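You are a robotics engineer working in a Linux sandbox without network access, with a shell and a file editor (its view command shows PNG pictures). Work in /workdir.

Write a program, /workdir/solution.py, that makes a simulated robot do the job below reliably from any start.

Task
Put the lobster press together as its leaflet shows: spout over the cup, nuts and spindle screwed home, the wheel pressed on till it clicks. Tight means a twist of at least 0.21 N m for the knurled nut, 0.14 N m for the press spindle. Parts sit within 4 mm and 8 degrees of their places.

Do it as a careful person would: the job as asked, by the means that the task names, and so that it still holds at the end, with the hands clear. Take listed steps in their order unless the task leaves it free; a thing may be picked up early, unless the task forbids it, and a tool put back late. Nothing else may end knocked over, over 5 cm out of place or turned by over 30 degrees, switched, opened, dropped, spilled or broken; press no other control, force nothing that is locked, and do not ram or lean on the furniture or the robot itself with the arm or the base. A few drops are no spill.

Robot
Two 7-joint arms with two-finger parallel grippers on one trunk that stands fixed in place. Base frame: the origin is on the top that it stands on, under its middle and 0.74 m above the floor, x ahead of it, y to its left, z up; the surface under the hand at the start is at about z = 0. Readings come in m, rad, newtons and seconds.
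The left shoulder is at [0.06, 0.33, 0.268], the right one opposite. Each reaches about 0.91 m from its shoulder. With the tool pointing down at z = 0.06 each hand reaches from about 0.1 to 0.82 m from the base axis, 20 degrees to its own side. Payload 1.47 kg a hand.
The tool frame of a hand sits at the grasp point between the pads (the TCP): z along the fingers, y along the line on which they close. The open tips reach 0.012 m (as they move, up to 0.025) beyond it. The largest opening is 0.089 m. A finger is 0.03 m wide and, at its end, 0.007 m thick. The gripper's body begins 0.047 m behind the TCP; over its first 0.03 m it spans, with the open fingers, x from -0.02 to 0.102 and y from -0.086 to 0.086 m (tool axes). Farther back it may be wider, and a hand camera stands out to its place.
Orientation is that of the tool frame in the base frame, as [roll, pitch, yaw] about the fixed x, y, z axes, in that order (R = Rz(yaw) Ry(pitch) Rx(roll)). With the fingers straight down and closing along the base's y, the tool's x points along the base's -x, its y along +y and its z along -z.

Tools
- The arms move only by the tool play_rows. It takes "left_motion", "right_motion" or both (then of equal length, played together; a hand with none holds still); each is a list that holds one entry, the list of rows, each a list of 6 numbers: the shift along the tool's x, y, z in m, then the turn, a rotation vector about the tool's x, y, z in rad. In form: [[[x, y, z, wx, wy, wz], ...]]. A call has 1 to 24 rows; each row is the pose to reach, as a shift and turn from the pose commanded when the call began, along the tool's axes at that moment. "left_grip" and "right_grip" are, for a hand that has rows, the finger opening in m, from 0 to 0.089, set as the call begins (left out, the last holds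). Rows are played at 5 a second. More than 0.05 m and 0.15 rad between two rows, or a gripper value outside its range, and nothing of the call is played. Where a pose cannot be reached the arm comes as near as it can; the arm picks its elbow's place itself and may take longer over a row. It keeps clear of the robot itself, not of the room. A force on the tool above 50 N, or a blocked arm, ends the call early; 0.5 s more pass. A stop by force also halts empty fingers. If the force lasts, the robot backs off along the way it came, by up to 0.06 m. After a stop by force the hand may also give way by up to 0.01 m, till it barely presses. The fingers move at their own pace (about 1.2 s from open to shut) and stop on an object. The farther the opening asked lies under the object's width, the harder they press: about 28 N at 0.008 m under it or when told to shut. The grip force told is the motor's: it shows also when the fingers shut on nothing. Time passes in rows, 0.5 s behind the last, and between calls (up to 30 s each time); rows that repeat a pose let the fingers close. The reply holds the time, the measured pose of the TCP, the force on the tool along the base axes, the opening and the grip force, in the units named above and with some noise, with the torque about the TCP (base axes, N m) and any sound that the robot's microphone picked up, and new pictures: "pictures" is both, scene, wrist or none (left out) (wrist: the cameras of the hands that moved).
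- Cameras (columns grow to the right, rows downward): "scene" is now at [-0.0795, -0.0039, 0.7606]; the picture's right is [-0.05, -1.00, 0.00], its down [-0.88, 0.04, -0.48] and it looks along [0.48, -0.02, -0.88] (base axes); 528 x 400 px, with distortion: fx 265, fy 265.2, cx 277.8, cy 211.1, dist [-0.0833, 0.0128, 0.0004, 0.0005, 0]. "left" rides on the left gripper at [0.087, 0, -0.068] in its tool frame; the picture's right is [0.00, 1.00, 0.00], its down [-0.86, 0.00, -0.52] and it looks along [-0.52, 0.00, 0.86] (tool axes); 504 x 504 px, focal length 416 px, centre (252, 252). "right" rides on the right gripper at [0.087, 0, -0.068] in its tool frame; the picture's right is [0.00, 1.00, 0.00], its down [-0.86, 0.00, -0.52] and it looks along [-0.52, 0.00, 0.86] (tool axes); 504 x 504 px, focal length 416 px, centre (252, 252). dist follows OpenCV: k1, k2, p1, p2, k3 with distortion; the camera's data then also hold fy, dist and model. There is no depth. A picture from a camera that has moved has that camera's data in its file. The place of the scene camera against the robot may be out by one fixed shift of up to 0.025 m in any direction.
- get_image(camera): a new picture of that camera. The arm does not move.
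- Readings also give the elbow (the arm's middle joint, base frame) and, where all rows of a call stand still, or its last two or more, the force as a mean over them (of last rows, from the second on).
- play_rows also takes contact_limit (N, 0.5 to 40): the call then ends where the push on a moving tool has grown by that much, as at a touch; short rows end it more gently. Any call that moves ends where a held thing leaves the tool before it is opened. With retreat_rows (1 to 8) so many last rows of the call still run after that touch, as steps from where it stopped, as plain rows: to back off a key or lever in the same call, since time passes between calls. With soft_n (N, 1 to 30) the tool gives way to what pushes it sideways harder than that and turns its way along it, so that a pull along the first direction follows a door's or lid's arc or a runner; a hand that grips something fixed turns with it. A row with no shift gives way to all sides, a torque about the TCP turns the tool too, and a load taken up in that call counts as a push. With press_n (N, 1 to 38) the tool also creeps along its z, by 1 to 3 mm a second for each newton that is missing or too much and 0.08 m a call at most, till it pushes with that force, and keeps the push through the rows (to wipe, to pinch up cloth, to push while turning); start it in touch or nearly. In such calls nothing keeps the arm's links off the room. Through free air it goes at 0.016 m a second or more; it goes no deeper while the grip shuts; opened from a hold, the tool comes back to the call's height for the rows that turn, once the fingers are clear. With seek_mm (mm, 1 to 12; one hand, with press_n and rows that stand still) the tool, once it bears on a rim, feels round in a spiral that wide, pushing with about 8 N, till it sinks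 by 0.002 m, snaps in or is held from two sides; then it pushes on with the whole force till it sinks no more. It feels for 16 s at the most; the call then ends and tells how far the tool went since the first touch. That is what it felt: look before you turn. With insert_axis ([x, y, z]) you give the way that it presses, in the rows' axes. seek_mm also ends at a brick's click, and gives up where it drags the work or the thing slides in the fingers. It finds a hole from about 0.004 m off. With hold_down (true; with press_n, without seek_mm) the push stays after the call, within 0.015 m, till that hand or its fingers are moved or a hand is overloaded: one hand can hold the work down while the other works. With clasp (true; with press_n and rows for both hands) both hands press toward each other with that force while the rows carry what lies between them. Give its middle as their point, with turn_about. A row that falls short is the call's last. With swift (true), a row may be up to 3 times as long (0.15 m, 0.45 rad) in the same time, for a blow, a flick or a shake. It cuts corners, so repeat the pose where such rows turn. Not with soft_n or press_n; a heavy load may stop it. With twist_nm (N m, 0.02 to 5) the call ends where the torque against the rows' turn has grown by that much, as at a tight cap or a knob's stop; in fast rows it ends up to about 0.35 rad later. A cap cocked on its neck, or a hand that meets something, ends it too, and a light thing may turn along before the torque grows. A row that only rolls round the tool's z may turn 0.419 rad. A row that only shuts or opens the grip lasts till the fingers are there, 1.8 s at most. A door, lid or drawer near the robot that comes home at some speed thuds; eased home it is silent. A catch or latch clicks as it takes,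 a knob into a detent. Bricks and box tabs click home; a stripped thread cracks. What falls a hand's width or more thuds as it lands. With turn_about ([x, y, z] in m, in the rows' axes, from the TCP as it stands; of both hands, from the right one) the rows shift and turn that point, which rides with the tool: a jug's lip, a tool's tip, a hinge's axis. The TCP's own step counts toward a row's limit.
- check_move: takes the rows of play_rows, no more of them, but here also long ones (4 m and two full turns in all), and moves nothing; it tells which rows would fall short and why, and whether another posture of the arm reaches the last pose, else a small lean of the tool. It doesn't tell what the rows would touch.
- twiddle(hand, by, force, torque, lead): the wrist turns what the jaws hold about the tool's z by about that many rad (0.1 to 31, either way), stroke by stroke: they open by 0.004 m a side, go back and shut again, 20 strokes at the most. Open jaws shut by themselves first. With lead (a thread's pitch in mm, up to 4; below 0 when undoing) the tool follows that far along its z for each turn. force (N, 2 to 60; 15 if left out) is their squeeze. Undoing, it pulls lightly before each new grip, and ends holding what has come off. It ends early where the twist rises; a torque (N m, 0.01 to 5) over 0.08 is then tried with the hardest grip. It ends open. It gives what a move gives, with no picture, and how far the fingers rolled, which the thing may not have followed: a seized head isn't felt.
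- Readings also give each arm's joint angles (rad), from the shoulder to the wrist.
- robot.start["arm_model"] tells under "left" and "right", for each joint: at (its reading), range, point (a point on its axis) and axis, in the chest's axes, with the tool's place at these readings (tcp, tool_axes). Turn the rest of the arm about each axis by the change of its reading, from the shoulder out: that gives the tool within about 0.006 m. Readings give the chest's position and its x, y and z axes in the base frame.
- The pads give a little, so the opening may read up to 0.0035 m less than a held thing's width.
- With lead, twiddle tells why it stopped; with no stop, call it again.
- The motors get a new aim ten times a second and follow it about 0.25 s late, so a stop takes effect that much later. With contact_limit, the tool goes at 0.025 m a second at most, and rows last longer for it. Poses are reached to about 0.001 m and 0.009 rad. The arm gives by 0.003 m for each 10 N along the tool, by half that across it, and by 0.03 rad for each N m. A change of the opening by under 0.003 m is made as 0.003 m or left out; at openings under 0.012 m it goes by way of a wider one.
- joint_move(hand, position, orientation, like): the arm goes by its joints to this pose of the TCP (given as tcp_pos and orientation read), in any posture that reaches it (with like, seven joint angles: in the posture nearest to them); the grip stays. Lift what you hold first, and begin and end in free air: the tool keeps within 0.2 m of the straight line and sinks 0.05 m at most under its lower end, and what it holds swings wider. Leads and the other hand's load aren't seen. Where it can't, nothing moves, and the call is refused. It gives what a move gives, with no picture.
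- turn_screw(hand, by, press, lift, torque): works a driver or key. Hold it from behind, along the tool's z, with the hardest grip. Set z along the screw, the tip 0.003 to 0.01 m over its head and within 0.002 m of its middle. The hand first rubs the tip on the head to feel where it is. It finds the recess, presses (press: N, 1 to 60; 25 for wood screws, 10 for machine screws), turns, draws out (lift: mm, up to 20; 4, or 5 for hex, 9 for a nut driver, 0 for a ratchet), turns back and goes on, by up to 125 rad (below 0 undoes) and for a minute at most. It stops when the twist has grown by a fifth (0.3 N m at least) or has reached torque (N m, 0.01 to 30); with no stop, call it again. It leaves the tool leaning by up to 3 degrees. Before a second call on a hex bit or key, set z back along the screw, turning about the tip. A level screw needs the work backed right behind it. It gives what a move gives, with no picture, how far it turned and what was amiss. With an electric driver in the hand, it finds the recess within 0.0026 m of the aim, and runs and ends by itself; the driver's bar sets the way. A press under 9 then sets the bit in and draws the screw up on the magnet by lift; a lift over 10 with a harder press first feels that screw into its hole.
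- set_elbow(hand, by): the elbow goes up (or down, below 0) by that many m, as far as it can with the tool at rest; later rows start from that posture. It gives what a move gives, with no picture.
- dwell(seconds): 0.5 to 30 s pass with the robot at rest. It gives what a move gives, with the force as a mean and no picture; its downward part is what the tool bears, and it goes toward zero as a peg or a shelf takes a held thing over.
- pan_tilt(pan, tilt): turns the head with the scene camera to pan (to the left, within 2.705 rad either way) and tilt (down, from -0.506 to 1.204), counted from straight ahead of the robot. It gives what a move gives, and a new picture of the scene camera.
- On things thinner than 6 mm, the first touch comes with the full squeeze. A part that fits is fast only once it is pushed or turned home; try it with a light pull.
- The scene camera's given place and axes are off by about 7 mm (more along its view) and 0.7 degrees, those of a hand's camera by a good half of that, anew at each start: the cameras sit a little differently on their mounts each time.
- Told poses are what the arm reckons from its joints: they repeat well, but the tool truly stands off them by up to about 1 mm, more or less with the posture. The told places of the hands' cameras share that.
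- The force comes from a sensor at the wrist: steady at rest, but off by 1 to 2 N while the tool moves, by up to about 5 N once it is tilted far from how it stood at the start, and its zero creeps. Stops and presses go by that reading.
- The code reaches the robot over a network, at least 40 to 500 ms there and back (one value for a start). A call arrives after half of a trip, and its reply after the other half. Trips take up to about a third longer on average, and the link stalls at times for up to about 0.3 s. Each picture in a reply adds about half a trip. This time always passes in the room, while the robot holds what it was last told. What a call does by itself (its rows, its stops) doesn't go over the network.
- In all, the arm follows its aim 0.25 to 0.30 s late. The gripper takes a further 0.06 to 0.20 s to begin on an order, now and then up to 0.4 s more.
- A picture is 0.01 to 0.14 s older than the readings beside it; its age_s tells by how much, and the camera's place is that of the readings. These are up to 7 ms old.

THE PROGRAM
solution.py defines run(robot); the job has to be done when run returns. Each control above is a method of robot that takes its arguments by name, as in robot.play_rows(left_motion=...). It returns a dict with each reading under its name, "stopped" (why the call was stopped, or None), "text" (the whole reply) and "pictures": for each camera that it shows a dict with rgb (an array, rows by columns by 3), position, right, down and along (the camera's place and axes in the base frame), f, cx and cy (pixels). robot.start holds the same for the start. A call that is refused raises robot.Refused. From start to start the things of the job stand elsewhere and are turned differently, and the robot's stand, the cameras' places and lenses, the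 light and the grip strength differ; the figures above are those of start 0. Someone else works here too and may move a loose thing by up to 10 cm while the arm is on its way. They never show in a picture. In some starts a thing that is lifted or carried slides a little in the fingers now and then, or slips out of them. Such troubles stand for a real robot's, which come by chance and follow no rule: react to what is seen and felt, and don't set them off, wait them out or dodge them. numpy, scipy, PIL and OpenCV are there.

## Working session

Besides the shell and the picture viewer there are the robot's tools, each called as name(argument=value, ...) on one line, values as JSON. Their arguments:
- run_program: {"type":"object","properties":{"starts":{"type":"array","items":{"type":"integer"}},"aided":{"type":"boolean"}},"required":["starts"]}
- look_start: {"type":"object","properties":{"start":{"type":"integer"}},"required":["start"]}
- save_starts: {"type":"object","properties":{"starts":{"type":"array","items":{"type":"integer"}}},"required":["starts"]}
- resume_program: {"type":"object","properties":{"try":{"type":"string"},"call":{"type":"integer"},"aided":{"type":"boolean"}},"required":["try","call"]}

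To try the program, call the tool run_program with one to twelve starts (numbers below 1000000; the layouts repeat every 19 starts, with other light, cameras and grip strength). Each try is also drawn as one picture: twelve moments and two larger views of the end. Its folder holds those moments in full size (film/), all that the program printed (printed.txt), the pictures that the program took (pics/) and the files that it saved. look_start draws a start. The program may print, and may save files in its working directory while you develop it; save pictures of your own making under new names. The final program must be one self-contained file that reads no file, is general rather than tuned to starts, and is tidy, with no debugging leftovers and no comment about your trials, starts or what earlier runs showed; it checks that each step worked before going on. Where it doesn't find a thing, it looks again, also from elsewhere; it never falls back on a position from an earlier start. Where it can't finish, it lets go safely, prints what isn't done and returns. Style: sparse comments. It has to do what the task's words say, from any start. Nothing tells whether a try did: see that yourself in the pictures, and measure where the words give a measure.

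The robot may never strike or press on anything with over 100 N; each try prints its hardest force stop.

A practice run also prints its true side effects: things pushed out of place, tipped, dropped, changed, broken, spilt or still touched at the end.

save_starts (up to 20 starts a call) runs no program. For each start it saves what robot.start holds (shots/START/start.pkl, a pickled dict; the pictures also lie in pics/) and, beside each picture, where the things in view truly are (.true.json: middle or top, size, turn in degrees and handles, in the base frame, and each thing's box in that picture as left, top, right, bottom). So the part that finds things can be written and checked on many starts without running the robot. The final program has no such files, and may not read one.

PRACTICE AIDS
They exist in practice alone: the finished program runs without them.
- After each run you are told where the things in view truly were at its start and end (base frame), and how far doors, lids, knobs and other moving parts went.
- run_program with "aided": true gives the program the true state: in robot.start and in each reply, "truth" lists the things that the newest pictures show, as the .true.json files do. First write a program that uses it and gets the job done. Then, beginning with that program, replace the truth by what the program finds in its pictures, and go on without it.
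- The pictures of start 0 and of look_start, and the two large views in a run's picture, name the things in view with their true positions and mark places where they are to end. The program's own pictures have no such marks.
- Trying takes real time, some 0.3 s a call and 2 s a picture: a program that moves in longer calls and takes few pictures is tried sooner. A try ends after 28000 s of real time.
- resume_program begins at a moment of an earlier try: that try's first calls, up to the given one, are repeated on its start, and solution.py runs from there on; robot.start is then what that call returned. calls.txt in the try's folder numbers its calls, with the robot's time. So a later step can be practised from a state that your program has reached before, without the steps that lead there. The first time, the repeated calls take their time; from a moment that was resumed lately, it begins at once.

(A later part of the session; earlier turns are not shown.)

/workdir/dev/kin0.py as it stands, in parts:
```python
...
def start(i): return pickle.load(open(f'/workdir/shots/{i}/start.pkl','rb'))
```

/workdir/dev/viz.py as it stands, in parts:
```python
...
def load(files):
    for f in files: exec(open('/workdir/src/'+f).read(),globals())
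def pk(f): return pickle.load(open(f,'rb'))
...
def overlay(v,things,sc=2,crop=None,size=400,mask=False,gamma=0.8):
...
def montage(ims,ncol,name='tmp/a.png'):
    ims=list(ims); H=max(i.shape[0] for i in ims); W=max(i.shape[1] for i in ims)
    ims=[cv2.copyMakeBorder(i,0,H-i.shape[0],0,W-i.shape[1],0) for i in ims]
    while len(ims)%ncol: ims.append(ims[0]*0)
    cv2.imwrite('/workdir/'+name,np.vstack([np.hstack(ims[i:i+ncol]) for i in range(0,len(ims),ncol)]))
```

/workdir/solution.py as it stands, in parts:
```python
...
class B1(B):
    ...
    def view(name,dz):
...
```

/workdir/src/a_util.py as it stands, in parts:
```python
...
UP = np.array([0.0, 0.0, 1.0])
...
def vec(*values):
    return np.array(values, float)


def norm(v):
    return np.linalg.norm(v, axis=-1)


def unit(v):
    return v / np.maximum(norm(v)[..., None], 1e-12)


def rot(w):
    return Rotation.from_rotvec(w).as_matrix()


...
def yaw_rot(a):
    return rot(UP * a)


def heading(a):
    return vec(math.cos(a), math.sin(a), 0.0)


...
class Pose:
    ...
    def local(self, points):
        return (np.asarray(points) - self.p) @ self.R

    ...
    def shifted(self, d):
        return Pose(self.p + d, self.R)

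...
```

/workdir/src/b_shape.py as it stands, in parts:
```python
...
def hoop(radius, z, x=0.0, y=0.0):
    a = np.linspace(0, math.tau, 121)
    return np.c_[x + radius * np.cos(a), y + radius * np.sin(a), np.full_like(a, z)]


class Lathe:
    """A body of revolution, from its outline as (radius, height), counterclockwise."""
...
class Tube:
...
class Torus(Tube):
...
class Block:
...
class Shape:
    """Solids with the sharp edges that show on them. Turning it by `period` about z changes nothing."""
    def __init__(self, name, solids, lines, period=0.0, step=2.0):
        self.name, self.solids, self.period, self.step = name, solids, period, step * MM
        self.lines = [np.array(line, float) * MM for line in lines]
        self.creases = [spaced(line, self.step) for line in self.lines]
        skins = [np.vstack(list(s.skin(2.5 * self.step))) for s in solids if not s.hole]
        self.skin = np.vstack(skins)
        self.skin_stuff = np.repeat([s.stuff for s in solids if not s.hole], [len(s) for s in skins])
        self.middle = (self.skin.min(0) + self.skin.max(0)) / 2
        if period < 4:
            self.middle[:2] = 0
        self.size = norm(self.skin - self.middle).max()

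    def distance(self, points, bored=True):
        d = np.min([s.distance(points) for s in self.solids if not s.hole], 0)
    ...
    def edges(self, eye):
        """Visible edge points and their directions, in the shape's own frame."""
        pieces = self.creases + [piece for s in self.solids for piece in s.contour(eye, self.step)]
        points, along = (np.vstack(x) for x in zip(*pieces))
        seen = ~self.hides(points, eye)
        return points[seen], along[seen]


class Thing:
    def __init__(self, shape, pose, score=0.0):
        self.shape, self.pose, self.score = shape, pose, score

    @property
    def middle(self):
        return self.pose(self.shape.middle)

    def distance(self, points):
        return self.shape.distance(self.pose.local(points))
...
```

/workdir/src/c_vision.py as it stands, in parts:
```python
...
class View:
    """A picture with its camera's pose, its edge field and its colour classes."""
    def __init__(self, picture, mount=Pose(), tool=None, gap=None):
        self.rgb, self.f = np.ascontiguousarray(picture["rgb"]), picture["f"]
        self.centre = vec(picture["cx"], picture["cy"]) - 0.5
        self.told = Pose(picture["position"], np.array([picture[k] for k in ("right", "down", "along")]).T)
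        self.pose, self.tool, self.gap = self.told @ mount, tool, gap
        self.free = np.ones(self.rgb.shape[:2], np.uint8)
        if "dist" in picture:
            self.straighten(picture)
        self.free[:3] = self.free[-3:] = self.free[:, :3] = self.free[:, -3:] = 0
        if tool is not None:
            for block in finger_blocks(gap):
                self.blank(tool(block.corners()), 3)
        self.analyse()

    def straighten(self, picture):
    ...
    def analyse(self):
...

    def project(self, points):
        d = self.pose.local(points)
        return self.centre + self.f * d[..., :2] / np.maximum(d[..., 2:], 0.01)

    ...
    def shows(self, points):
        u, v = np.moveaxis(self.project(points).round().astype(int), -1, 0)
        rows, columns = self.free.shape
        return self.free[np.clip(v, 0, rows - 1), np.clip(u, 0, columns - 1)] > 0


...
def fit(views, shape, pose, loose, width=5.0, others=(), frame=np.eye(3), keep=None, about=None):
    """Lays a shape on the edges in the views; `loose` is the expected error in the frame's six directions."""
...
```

View /workdir/tmp/a.png

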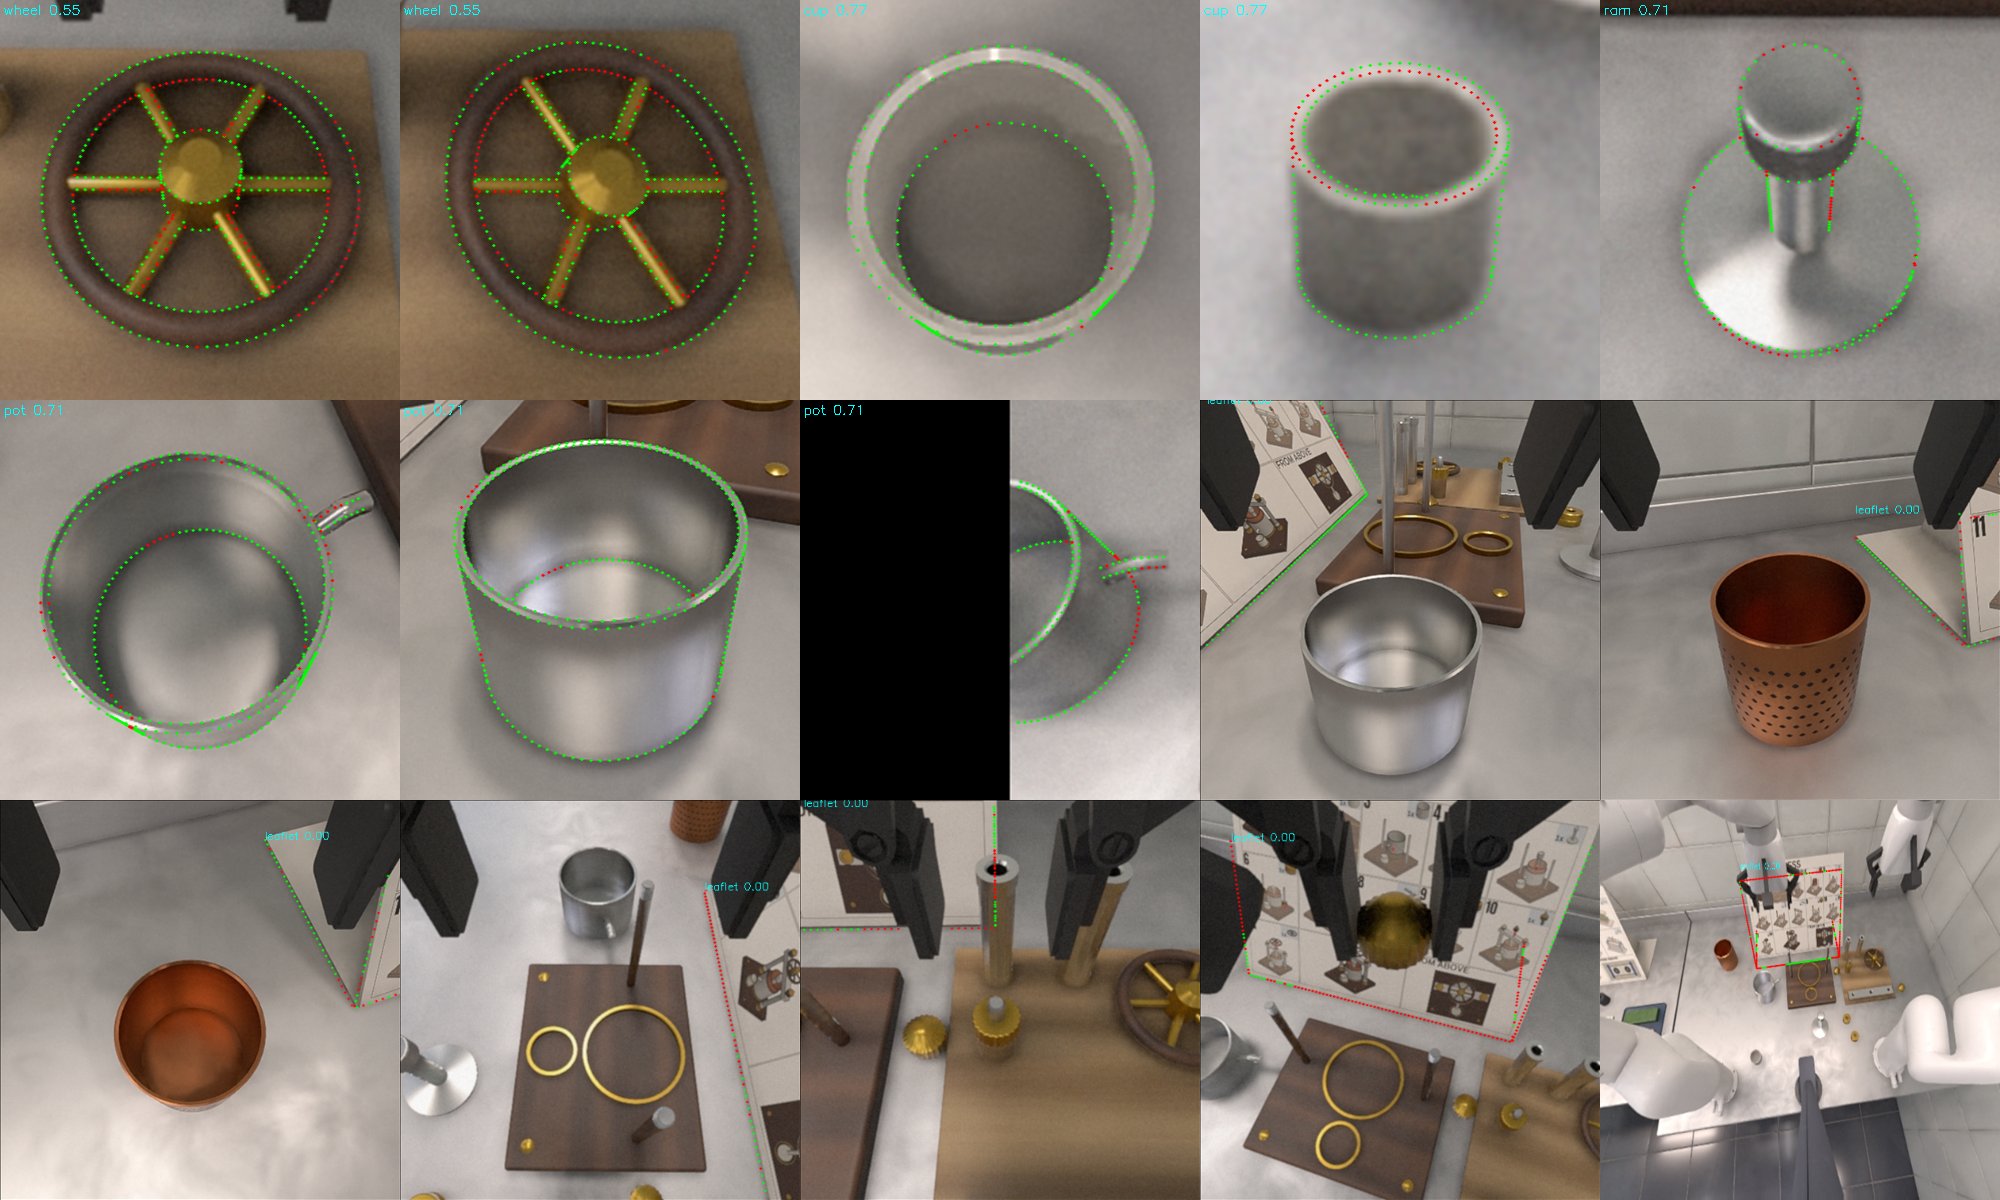

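```bash
cd /workdir && git init -q 2>/dev/null; cat > src/b_tparts.py <<'E'


# ---------------------------------------------------------------- the press (sizes in mm)

def rings(*pairs, x=0.0, y=0.0):
    return [hoop(r, z, x, y) for r, z in pairs]


def vessel(name, foot, rim, height, stuff, step, spout=()):
    wall, floor = 2.45, 3.2
    body = Lathe([(0, 0), (foot, 0), (rim, height), (rim - wall, height), (foot - wall, floor), (0, floor)], stuff=stuff)
    edges = rings((rim, height), (rim - wall, height), (foot, 0), (foot - wall, floor))
    return Shape(name, [body, *spout], edges, math.tau if spout else 0.0, step)


def make_base():
    slab = Block((-118, -106, 0), (59.5, 106, 19.5), "dark")
    solids, lines = [slab], slab.lines()
    for inner, outer, x in ((47.2, 51, 0), (21.4, 25.2, -82)):
        solids.append(Lathe([(inner, 20), (outer, 20), (outer, 25), (inner, 25)], (x, 0, 0), "brass"))
        lines += rings((inner, 25), (outer, 25), (inner, 20), (outer, 20), x=x)
    for y in (-80, 80):
        solids.append(Lathe([(0, 20), (4.7, 20), (4.7, 156), (5, 156.5), (5, 167), (4, 168), (0, 168)], (0, y, 0)))
        lines += rings((4.5, 167.6), y=y)
    return Shape("base", solids, lines, math.tau, 3)


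def make_board():
    plate = Block((-109.5, -114.5, 0), (109.5, 114.5, 8), "wood")
    holder = Lathe([(6.5, 8), (12.5, 8), (12.5, 37), (6.5, 37)], (22, 80, 0), "wood")
    pegs = [Lathe([(0, 8), (4.5, 8), (4.5, 24), (0, 24)], (80, y, 0), "wood") for y in (20, 80)]
    return Shape("board", [plate, holder, *pegs], plate.lines(), math.tau, 4)


def make_leaflet():
    sheet = Block((0, -210, 0), (1, 210, 297), "paper", Pose(R=rot([0, 0.468, 0])))
    flap = Block((0, -210, 0), (193, 210, 1), "paper")
    return Shape("leaflet", [sheet, flap], [sheet.lines()[i] for i in (1, 2, 6, 9)], math.tau, 8)


def make_bridge():
    bar = Block((-98, -15, 0), (98, 15, 18))
    holes = (-80, 5.6), (0, 6.7), (80, 5.6)
    bores = [Lathe([(0, -2), (r, -2), (r, 20), (0, 20)], (x, 0, 0), hole=True) for x, r in holes]
    lines = bar.lines() + [line for x, r in holes for line in rings((r, 18), (r, 0), x=x)]
    return Shape("bridge", [bar, *bores], lines, math.pi, 2.5)


def make_wheel():
    hub = Lathe([(0, 0), (12, 0), (12, 21.5), (6.6, 27), (0, 27)], stuff="brass")
    spokes = [Tube([heading(a) * r + UP * 8.3 for r in (12, 39.5)], 2.1, "brass") for a in np.arange(6) * math.pi / 3]
    return Shape("wheel", [Torus(44, 8.3, 4.7, "dark"), hub, *spokes], rings((12, 21.5), (12, 0)), math.pi / 3, 2.5)


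BASE, BOARD, LEAFLET, BRIDGE, WHEEL = make_base(), make_board(), make_leaflet(), make_bridge(), make_wheel()
CUP = vessel("cup", 20.1, 21.25, 31, "steel", 2)
POT = vessel("pot", 46.1, 46.1, 65.6, "steel", 3, [Tube([(46, 0, 44), (60, 0, 47), (74, 0, 42)], 3.5)])
BASKET = vessel("basket", 41, 41, 82, "copper", 3)
RAM = Shape("ram", [Lathe([(0, 0), (36.5, 0), (36.5, 6.3), (8.8, 10), (8.8, 79.5), (12.4, 79.5), (13.9, 81),
                           (13.9, 96.7), (12.4, 98.2), (0, 98.2)])],
            rings((36.5, 0), (36.5, 6.3), (13.9, 81), (13.3, 97.6)), step=2.5)
FOOT = Shape("foot", [Lathe([(5.5, 0), (15.8, 0), (15.8, 18), (5.5, 18)], stuff="brass")],
             rings((15.7, 0.3), (15.7, 17.7), (5.8, 0), (5.8, 18), (15.8, 9)), step=1.5)
COLUMN = Shape("column", [Lathe([(5.5, 0), (11.1, 0), (11.1, 6), (10.2, 7), (10.2, 93), (11.1, 94), (11.1, 100),
                                 (5.5, 100)])], rings((11.1, 0), (11.1, 100), (5.9, 0), (5.9, 100)))
NUT = Shape("nut", [Lathe([(5.2, 0), (11.9, 0), (14.4, 3.3), (14.4, 16.5), (4, 24), (0, 25), (0, 14), (5.2, 14)],
                          stuff="brass")], rings((11.9, 0), (14.4, 16.5), (5.2, 0)), step=1.5)
SPINDLE = Shape("spindle", [Lathe([(0, 0), (4.2, 0), (5.9, 3), (5.9, 28.5), (0, 28.5)]),
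                            Lathe([(0, 28.5), (13.8, 28.5), (13.8, 42.5), (0, 42.5)], stuff="brass"),
                            Lathe([(0, 42.5), (4.8, 42.5), (4.8, 57), (3.8, 58), (0, 58)])],
                rings((4.2, 0), (13.8, 28.5), (13.8, 42.5), (3.8, 58)), step=1.5)
KIT = {BASKET: 1, WHEEL: 1, POT: 1, BRIDGE: 1, RAM: 1, COLUMN: 2, SPINDLE: 1, FOOT: 2, NUT: 2, CUP: 1}
E
python - <<'E'
s=open('/workdir/src/b_shape.py').read()
s=s.replace('''        self.size = norm(self.skin - self.middle).max()
''','''        self.size = norm(self.skin - self.middle).max()
        self.sketches = {}
''')
s=s.replace('''        return points[seen], along[seen]

''','''        return points[seen], along[seen]

    def sketch(self, eye):
        """A few of the edges seen from about this direction."""
        key = tuple(np.round(7 * unit(eye - self.middle)).astype(int))
        if key not in self.sketches:
            points, along = self.edges(self.middle + max(0.4, 3.5 * self.size) * unit(vec(*key) + 0.01))
            some = np.linspace(0, len(points) - 1, min(len(points), 72)).astype(int)
            self.sketches[key] = points[some], along[some]
        return self.sketches[key]

''')
open('/workdir/src/b_shape.py','w').write(s)
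s=open('/workdir/src/c_vision.py').read()
s=s.replace('''    def project(self, points):
        d = self.pose.local''','''    def votes(self, slack):
        """For eight edge directions, how much each pixel speaks for such an edge within `slack` pixels."""
        if slack not in self.vote_maps:
            energy = norm(self.field)
            ridge = energy >= 0.75 * cv2.dilate(energy, np.ones((3, 3)))
            disc = cv2.getStructuringElement(cv2.MORPH_ELLIPSE, (2 * slack + 1,) * 2)
            maps = []
            for a in np.arange(8) * math.pi / 4:
                agreement = np.maximum(self.field @ np.float32([math.cos(a), math.sin(a)]) / (energy + 1e-12), 0)
                near = cv2.dilate(ridge * agreement ** 3 * energy / (energy + np.float32(self.grain ** 2)), disc)
                near = cv2.GaussianBlur(near, (0, 0), 0.5 * slack)
                maps.append(near - 0.12 - 0.6 * cv2.blur(near, (41, 41)))
            self.vote_maps[slack] = np.array(maps, np.float32)
        return self.vote_maps[slack]

    def project(self, points):
        d = self.pose.local''')
s=s.replace('''        self.analyse()
''','''        self.vote_maps = {}
        self.analyse()
''')
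s+='''

def sweep(view, shape, rests, centre, reach, free, slack=2, count=3):
    """Slides a shape over the table in each resting pose; gives the poses with the most edges behind them."""
    votes = (view.votes(slack) * free).ravel()
    rows, columns = free.shape
    cell = 1.1 * slack * norm(view.pose.p - centre) / view.f
    side = min(40, math.ceil(2 * reach / cell))
    spread = (np.arange(side) - (side - 1) / 2) * cell
    tile = np.stack(np.meshgrid(spread, spread, [0.0]), -1).reshape(-1, 3)
    tile_in_camera = (tile @ view.pose.R).astype(np.float32).T[:, :, None]
    tiles = math.ceil(2 * reach / (side * cell) - 0.01)
    found = []
    for i in np.ndindex(tiles, tiles):
        middle = centre * [1, 1, 0] + vec(*(np.array(i) - (tiles - 1) / 2), 0) * side * cell
        if not view.shows(middle + tile[::7] + rests[0](shape.middle)).any():
            continue
        for rest in rests:
            pose = rest.shifted(middle)
            points, along = shape.sketch(pose.local(view.pose.p))
            tangent = view.project(pose(points + 1e-3 * along)) - view.project(pose(points))
            weight = np.minimum(norm(tangent) / (norm(tangent).max() * 0.7), 1).astype(np.float32)
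            layer = np.round(np.arctan2(tangent[:, 0], -tangent[:, 1]) * 8 / math.pi).astype(np.int32) % 8
            x, y, z = tile_in_camera + view.pose.local(pose(points)).astype(np.float32).T[:, None]
            scale = view.f / np.maximum(z, 0.01)
            u = np.clip(x * scale + float(view.centre[0] + 0.5), 0, columns - 1).astype(np.int32)
            v = np.clip(y * scale + float(view.centre[1] + 0.5), 0, rows - 1).astype(np.int32)
            score = votes[(layer * rows + v) * columns + u] @ weight / weight.sum()
            for _ in range(2):
                best = score.argmax()
                found.append(Thing(shape, pose.shifted(tile[best]), float(score[best])))
                score[norm(tile - tile[best]) < 0.015] = -1
    kept = []
    for thing in sorted(found, key=lambda t: -t.score):
        if len(kept) < count and all(norm(thing.middle - k.middle) > 0.015 for k in kept):
            kept.append(thing)
    return kept
'''
open('/workdir/src/c_vision.py','w').write(s)
E
cat > dev/all.py <<'E'
exec(open('/workdir/dev/viz.py').read())
for _f in sorted(glob.glob('/workdir/src/*.py')): exec(compile(open(_f).read(),_f,'exec'),globals())
TN={'juice pot':'pot','strainer basket':'basket','press ram':'ram','sauce cup':'cup','column foot':'foot','fluted column':'column','press bridge':'bridge','knurled nut':'nut','press spindle':'spindle','hand wheel':'wheel','lobster press leaflet':'leaflet','parts board':'board'}
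def truth_of(i):
    seen={}
    for c in ['scene','left','right']:
        for t in json.load(open(f'/workdir/shots/{i}/pics/000_{c}.true.json'))['things']: seen[(t['name'],tuple(t['centre']))]=t
    return list(seen.values())
E
cat > tmp/s1.py <<'E'
exec(open('dev/all.py').read())
ims=[]
for i in range(19):
    s=pk(f'shots/{i}/start.pkl'); t0=time.time(); v=View(s['pictures']['scene'])
    c=sweep(v,BASE,[Pose(R=yaw_rot(a)) for a in np.arange(-.3,.31,.06)],vec(.35,0,0),0.4,v.free,2,3)
    t1=time.time()
    f=[fit([v],BASE,k.pose,vec(.01,.01,.015,.005,.005,.05),3) for k in c]
    b=max(f,key=lambda t:t.score)
    T={TN[t['name']]:t for t in truth_of(i) if t['name'] in TN}
    def near(shape,off,reach):
        c=sweep(v,shape,[Pose(UP*b.pose.p[2],yaw_rot(a)) for a in np.arange(-.18,.19,.03)],b.pose(off),reach,v.free,2,4)
        f=[fit([v],shape,k.pose,vec(.01,.01,.002,.002,.002,.03),3) for k in c]
        return max(f,key=lambda t:t.score),c
    l,cl=near(LEAFLET,(.13,0,0),0.18); bo,cb=near(BOARD,(0,-.27,0),0.15)
    print(i,[round(k.score,2) for k in c],[round(k.score,2) for k in f],b.pose.p.round(3),round(b.pose.yaw,2),'| leaf',[round(k.score,2) for k in cl[:2]],round(l.score,2),(l.pose((.0965,0,0))-T['leaflet']['centre'])[:2].round(3),T['leaflet']['yaw'],'| board',[round(k.score,2) for k in cb[:2]],round(bo.score,2),(bo.pose.p-T['board']['centre'])[:2].round(3),round(t1-t0,1),round(time.time()-t1,1))
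    ims.append(cv2.resize(overlay(v,[b,l,bo],sc=1)[50:450,150:680],(400,300)))
montage(ims,5)
E
python tmp/s1.py
```

```text
0 [0.53, 0.26, 0.22] [np.float64(0.72), np.float64(0.59), np.float64(0.71)] [0.372 0.055 0.014] -0.0 | leaf [0.35, 0.3] 0.48 [-0.007  0.002] -87.0 | board [0.45, 0.25] 0.64 [-0.018  0.002] 0.8 0.4
1 [0.56, 0.25, 0.25] [np.float64(0.78), np.float64(0.59), np.float64(0.61)] [0.39  0.106 0.015] 0.01 | leaf [0.39, 0.3] 0.67 [0.007 0.003] -90.0 | board [0.49, 0.28] 0.75 [ 0.005 -0.   ] 0.9 0.4
2 [0.57, 0.28, 0.18] [np.float64(0.72), np.float64(0.61), np.float64(0.29)] [ 0.366 -0.187  0.006] -0.0 | leaf [0.4, 0.32] 0.62 [-0.019  0.012] -90.0 | board [0.21, 0.2] 0.42 [0.177 0.22 ] 0.7 0.4
3 [0.54, 0.29, 0.22] [np.float64(0.79), np.float64(0.69), np.float64(0.45)] [0.381 0.066 0.   ] 0.02 | leaf [0.39, 0.29] 0.68 [-0.001  0.015] -86.0 | board [0.43, 0.36] 0.71 [-0.004  0.012] 0.5 0.4
4 [0.52, 0.33, 0.22] [np.float64(0.74), np.float64(0.66), np.float64(0.42)] [ 0.408 -0.06   0.026] 0.0 | leaf [0.38, 0.35] 0.7 [ 0.026 -0.013] -89.0 | board [0.45, 0.31] 0.68 [ 0.019 -0.013] 0.5 0.4
5 [0.56, 0.24, 0.23] [np.float64(0.76), np.float64(0.61), np.float64(0.76)] [ 0.399 -0.183  0.015] 0.01 | leaf [0.37, 0.26] 0.56 [0.016 0.015] -90.0 | board [0.2, 0.18] 0.39 [0.2   0.221] 0.7 0.3
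6 [0.55, 0.27, 0.23] [np.float64(0.8), np.float64(0.67), np.float64(0.57)] [ 0.376 -0.005  0.005] 0.0 | leaf [0.43, 0.31] 0.68 [-0.007 -0.009] -92.0 | board [0.42, 0.31] 0.66 [-0.013 -0.008] 0.7 0.4
7 [0.53, 0.29, 0.2] [np.float64(0.77), np.float64(0.67), np.float64(0.35)] [ 0.411 -0.052  0.008] 0.0 | leaf [0.32, 0.3] 0.63 [ 0.026 -0.005] -88.0 | board [0.43, 0.29] 0.67 [ 0.024 -0.004] 0.5 0.4
8 [0.57, 0.19, 0.18] [np.float64(0.79), np.float64(0.32), np.float64(0.59)] [0.355 0.084 0.019] 0.01 | leaf [0.44, 0.28] 0.59 [ 0.029 -0.019] -89.0 | board [0.46, 0.3] 0.74 [ 0.021 -0.019] 0.7 0.4
9 [0.56, 0.25, 0.24] [np.float64(0.8), np.float64(0.8), np.float64(0.6)] [0.275 0.065 0.023] -0.01 | leaf [0.37, 0.29] 0.68 [-0.009  0.008] -92.0 | board [0.45, 0.24] 0.72 [-0.017  0.012] 0.5 0.4
10 [0.54, 0.3, 0.24] [np.float64(0.78), np.float64(0.78), np.float64(0.38)] [0.394 0.125 0.025] -0.01 | leaf [0.39, 0.26] 0.66 [0.027 0.025] -91.0 | board [0.37, 0.27] 0.65 [0.005 0.023] 0.7 0.4
11 [0.54, 0.29, 0.27] [np.float64(0.77), np.float64(0.66), np.float64(0.64)] [0.402 0.107 0.013] -0.01 | leaf [0.46, 0.34] 0.74 [0.021 0.   ] -89.0 | board [0.5, 0.32] 0.78 [0.009 0.005] 0.5 0.4
12 [0.52, 0.31, 0.22] [np.float64(0.79), np.float64(0.8), np.float64(0.38)] [0.274 0.014 0.017] 0.0 | leaf [0.43, 0.31] 0.67 [-0.008  0.01 ] -89.0 | board [0.31, 0.25] 0.68 [-0.014  0.01 ] 0.5 0.4
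13 [0.53, 0.28, 0.23] [np.float64(0.78), np.float64(0.77), np.float64(0.46)] [0.383 0.077 0.027] -0.0 | leaf [0.4, 0.32] 0.77 [ 0.001 -0.028] -91.0 | board [0.5, 0.35] 0.78 [-0.005 -0.027] 0.5 0.4
14 [0.52, 0.27, 0.23] [np.float64(0.77), np.float64(0.57), np.float64(0.68)] [0.321 0.12  0.01 ] -0.01 | leaf [0.43, 0.32] 0.73 [-0.012  0.014] -92.0 | board [0.43, 0.29] 0.73 [-0.018  0.019] 0.5 0.4
15 [0.49, 0.31, 0.28] [np.float64(0.72), np.float64(0.63), np.float64(0.71)] [ 0.381  0.117 -0.001] 0.0 | leaf [0.49, 0.28] 0.71 [-0.001  0.015] -89.0 | board [0.31, 0.27] 0.63 [-0.007  0.015] 0.5 0.4
16 [0.56, 0.23, 0.2] [np.float64(0.73), np.float64(0.26), np.float64(0.54)] [ 0.341 -0.048  0.003] 0.01 | leaf [0.41, 0.33] 0.56 [0.011 0.   ] -90.0 | board [0.4, 0.24] 0.57 [ 0.005 -0.001] 0.5 0.3
17 [0.55, 0.19, 0.18] [np.float64(0.81), np.float64(0.66), np.float64(0.78)] [ 0.324 -0.005  0.011] -0.0 | leaf [0.39, 0.25] 0.69 [-0.008 -0.01 ] -89.0 | board [0.38, 0.31] 0.62 [-0.014 -0.009] 0.6 0.3
18 [0.54, 0.25, 0.24] [np.float64(0.72), np.float64(0.36), np.float64(0.62)] [ 0.387 -0.08  -0.011] 0.0 | leaf [0.41, 0.28] 0.67 [0.004 0.017] -90.0 | board [0.37, 0.23] 0.64 [-0.001  0.019] 0.5 0.3
```

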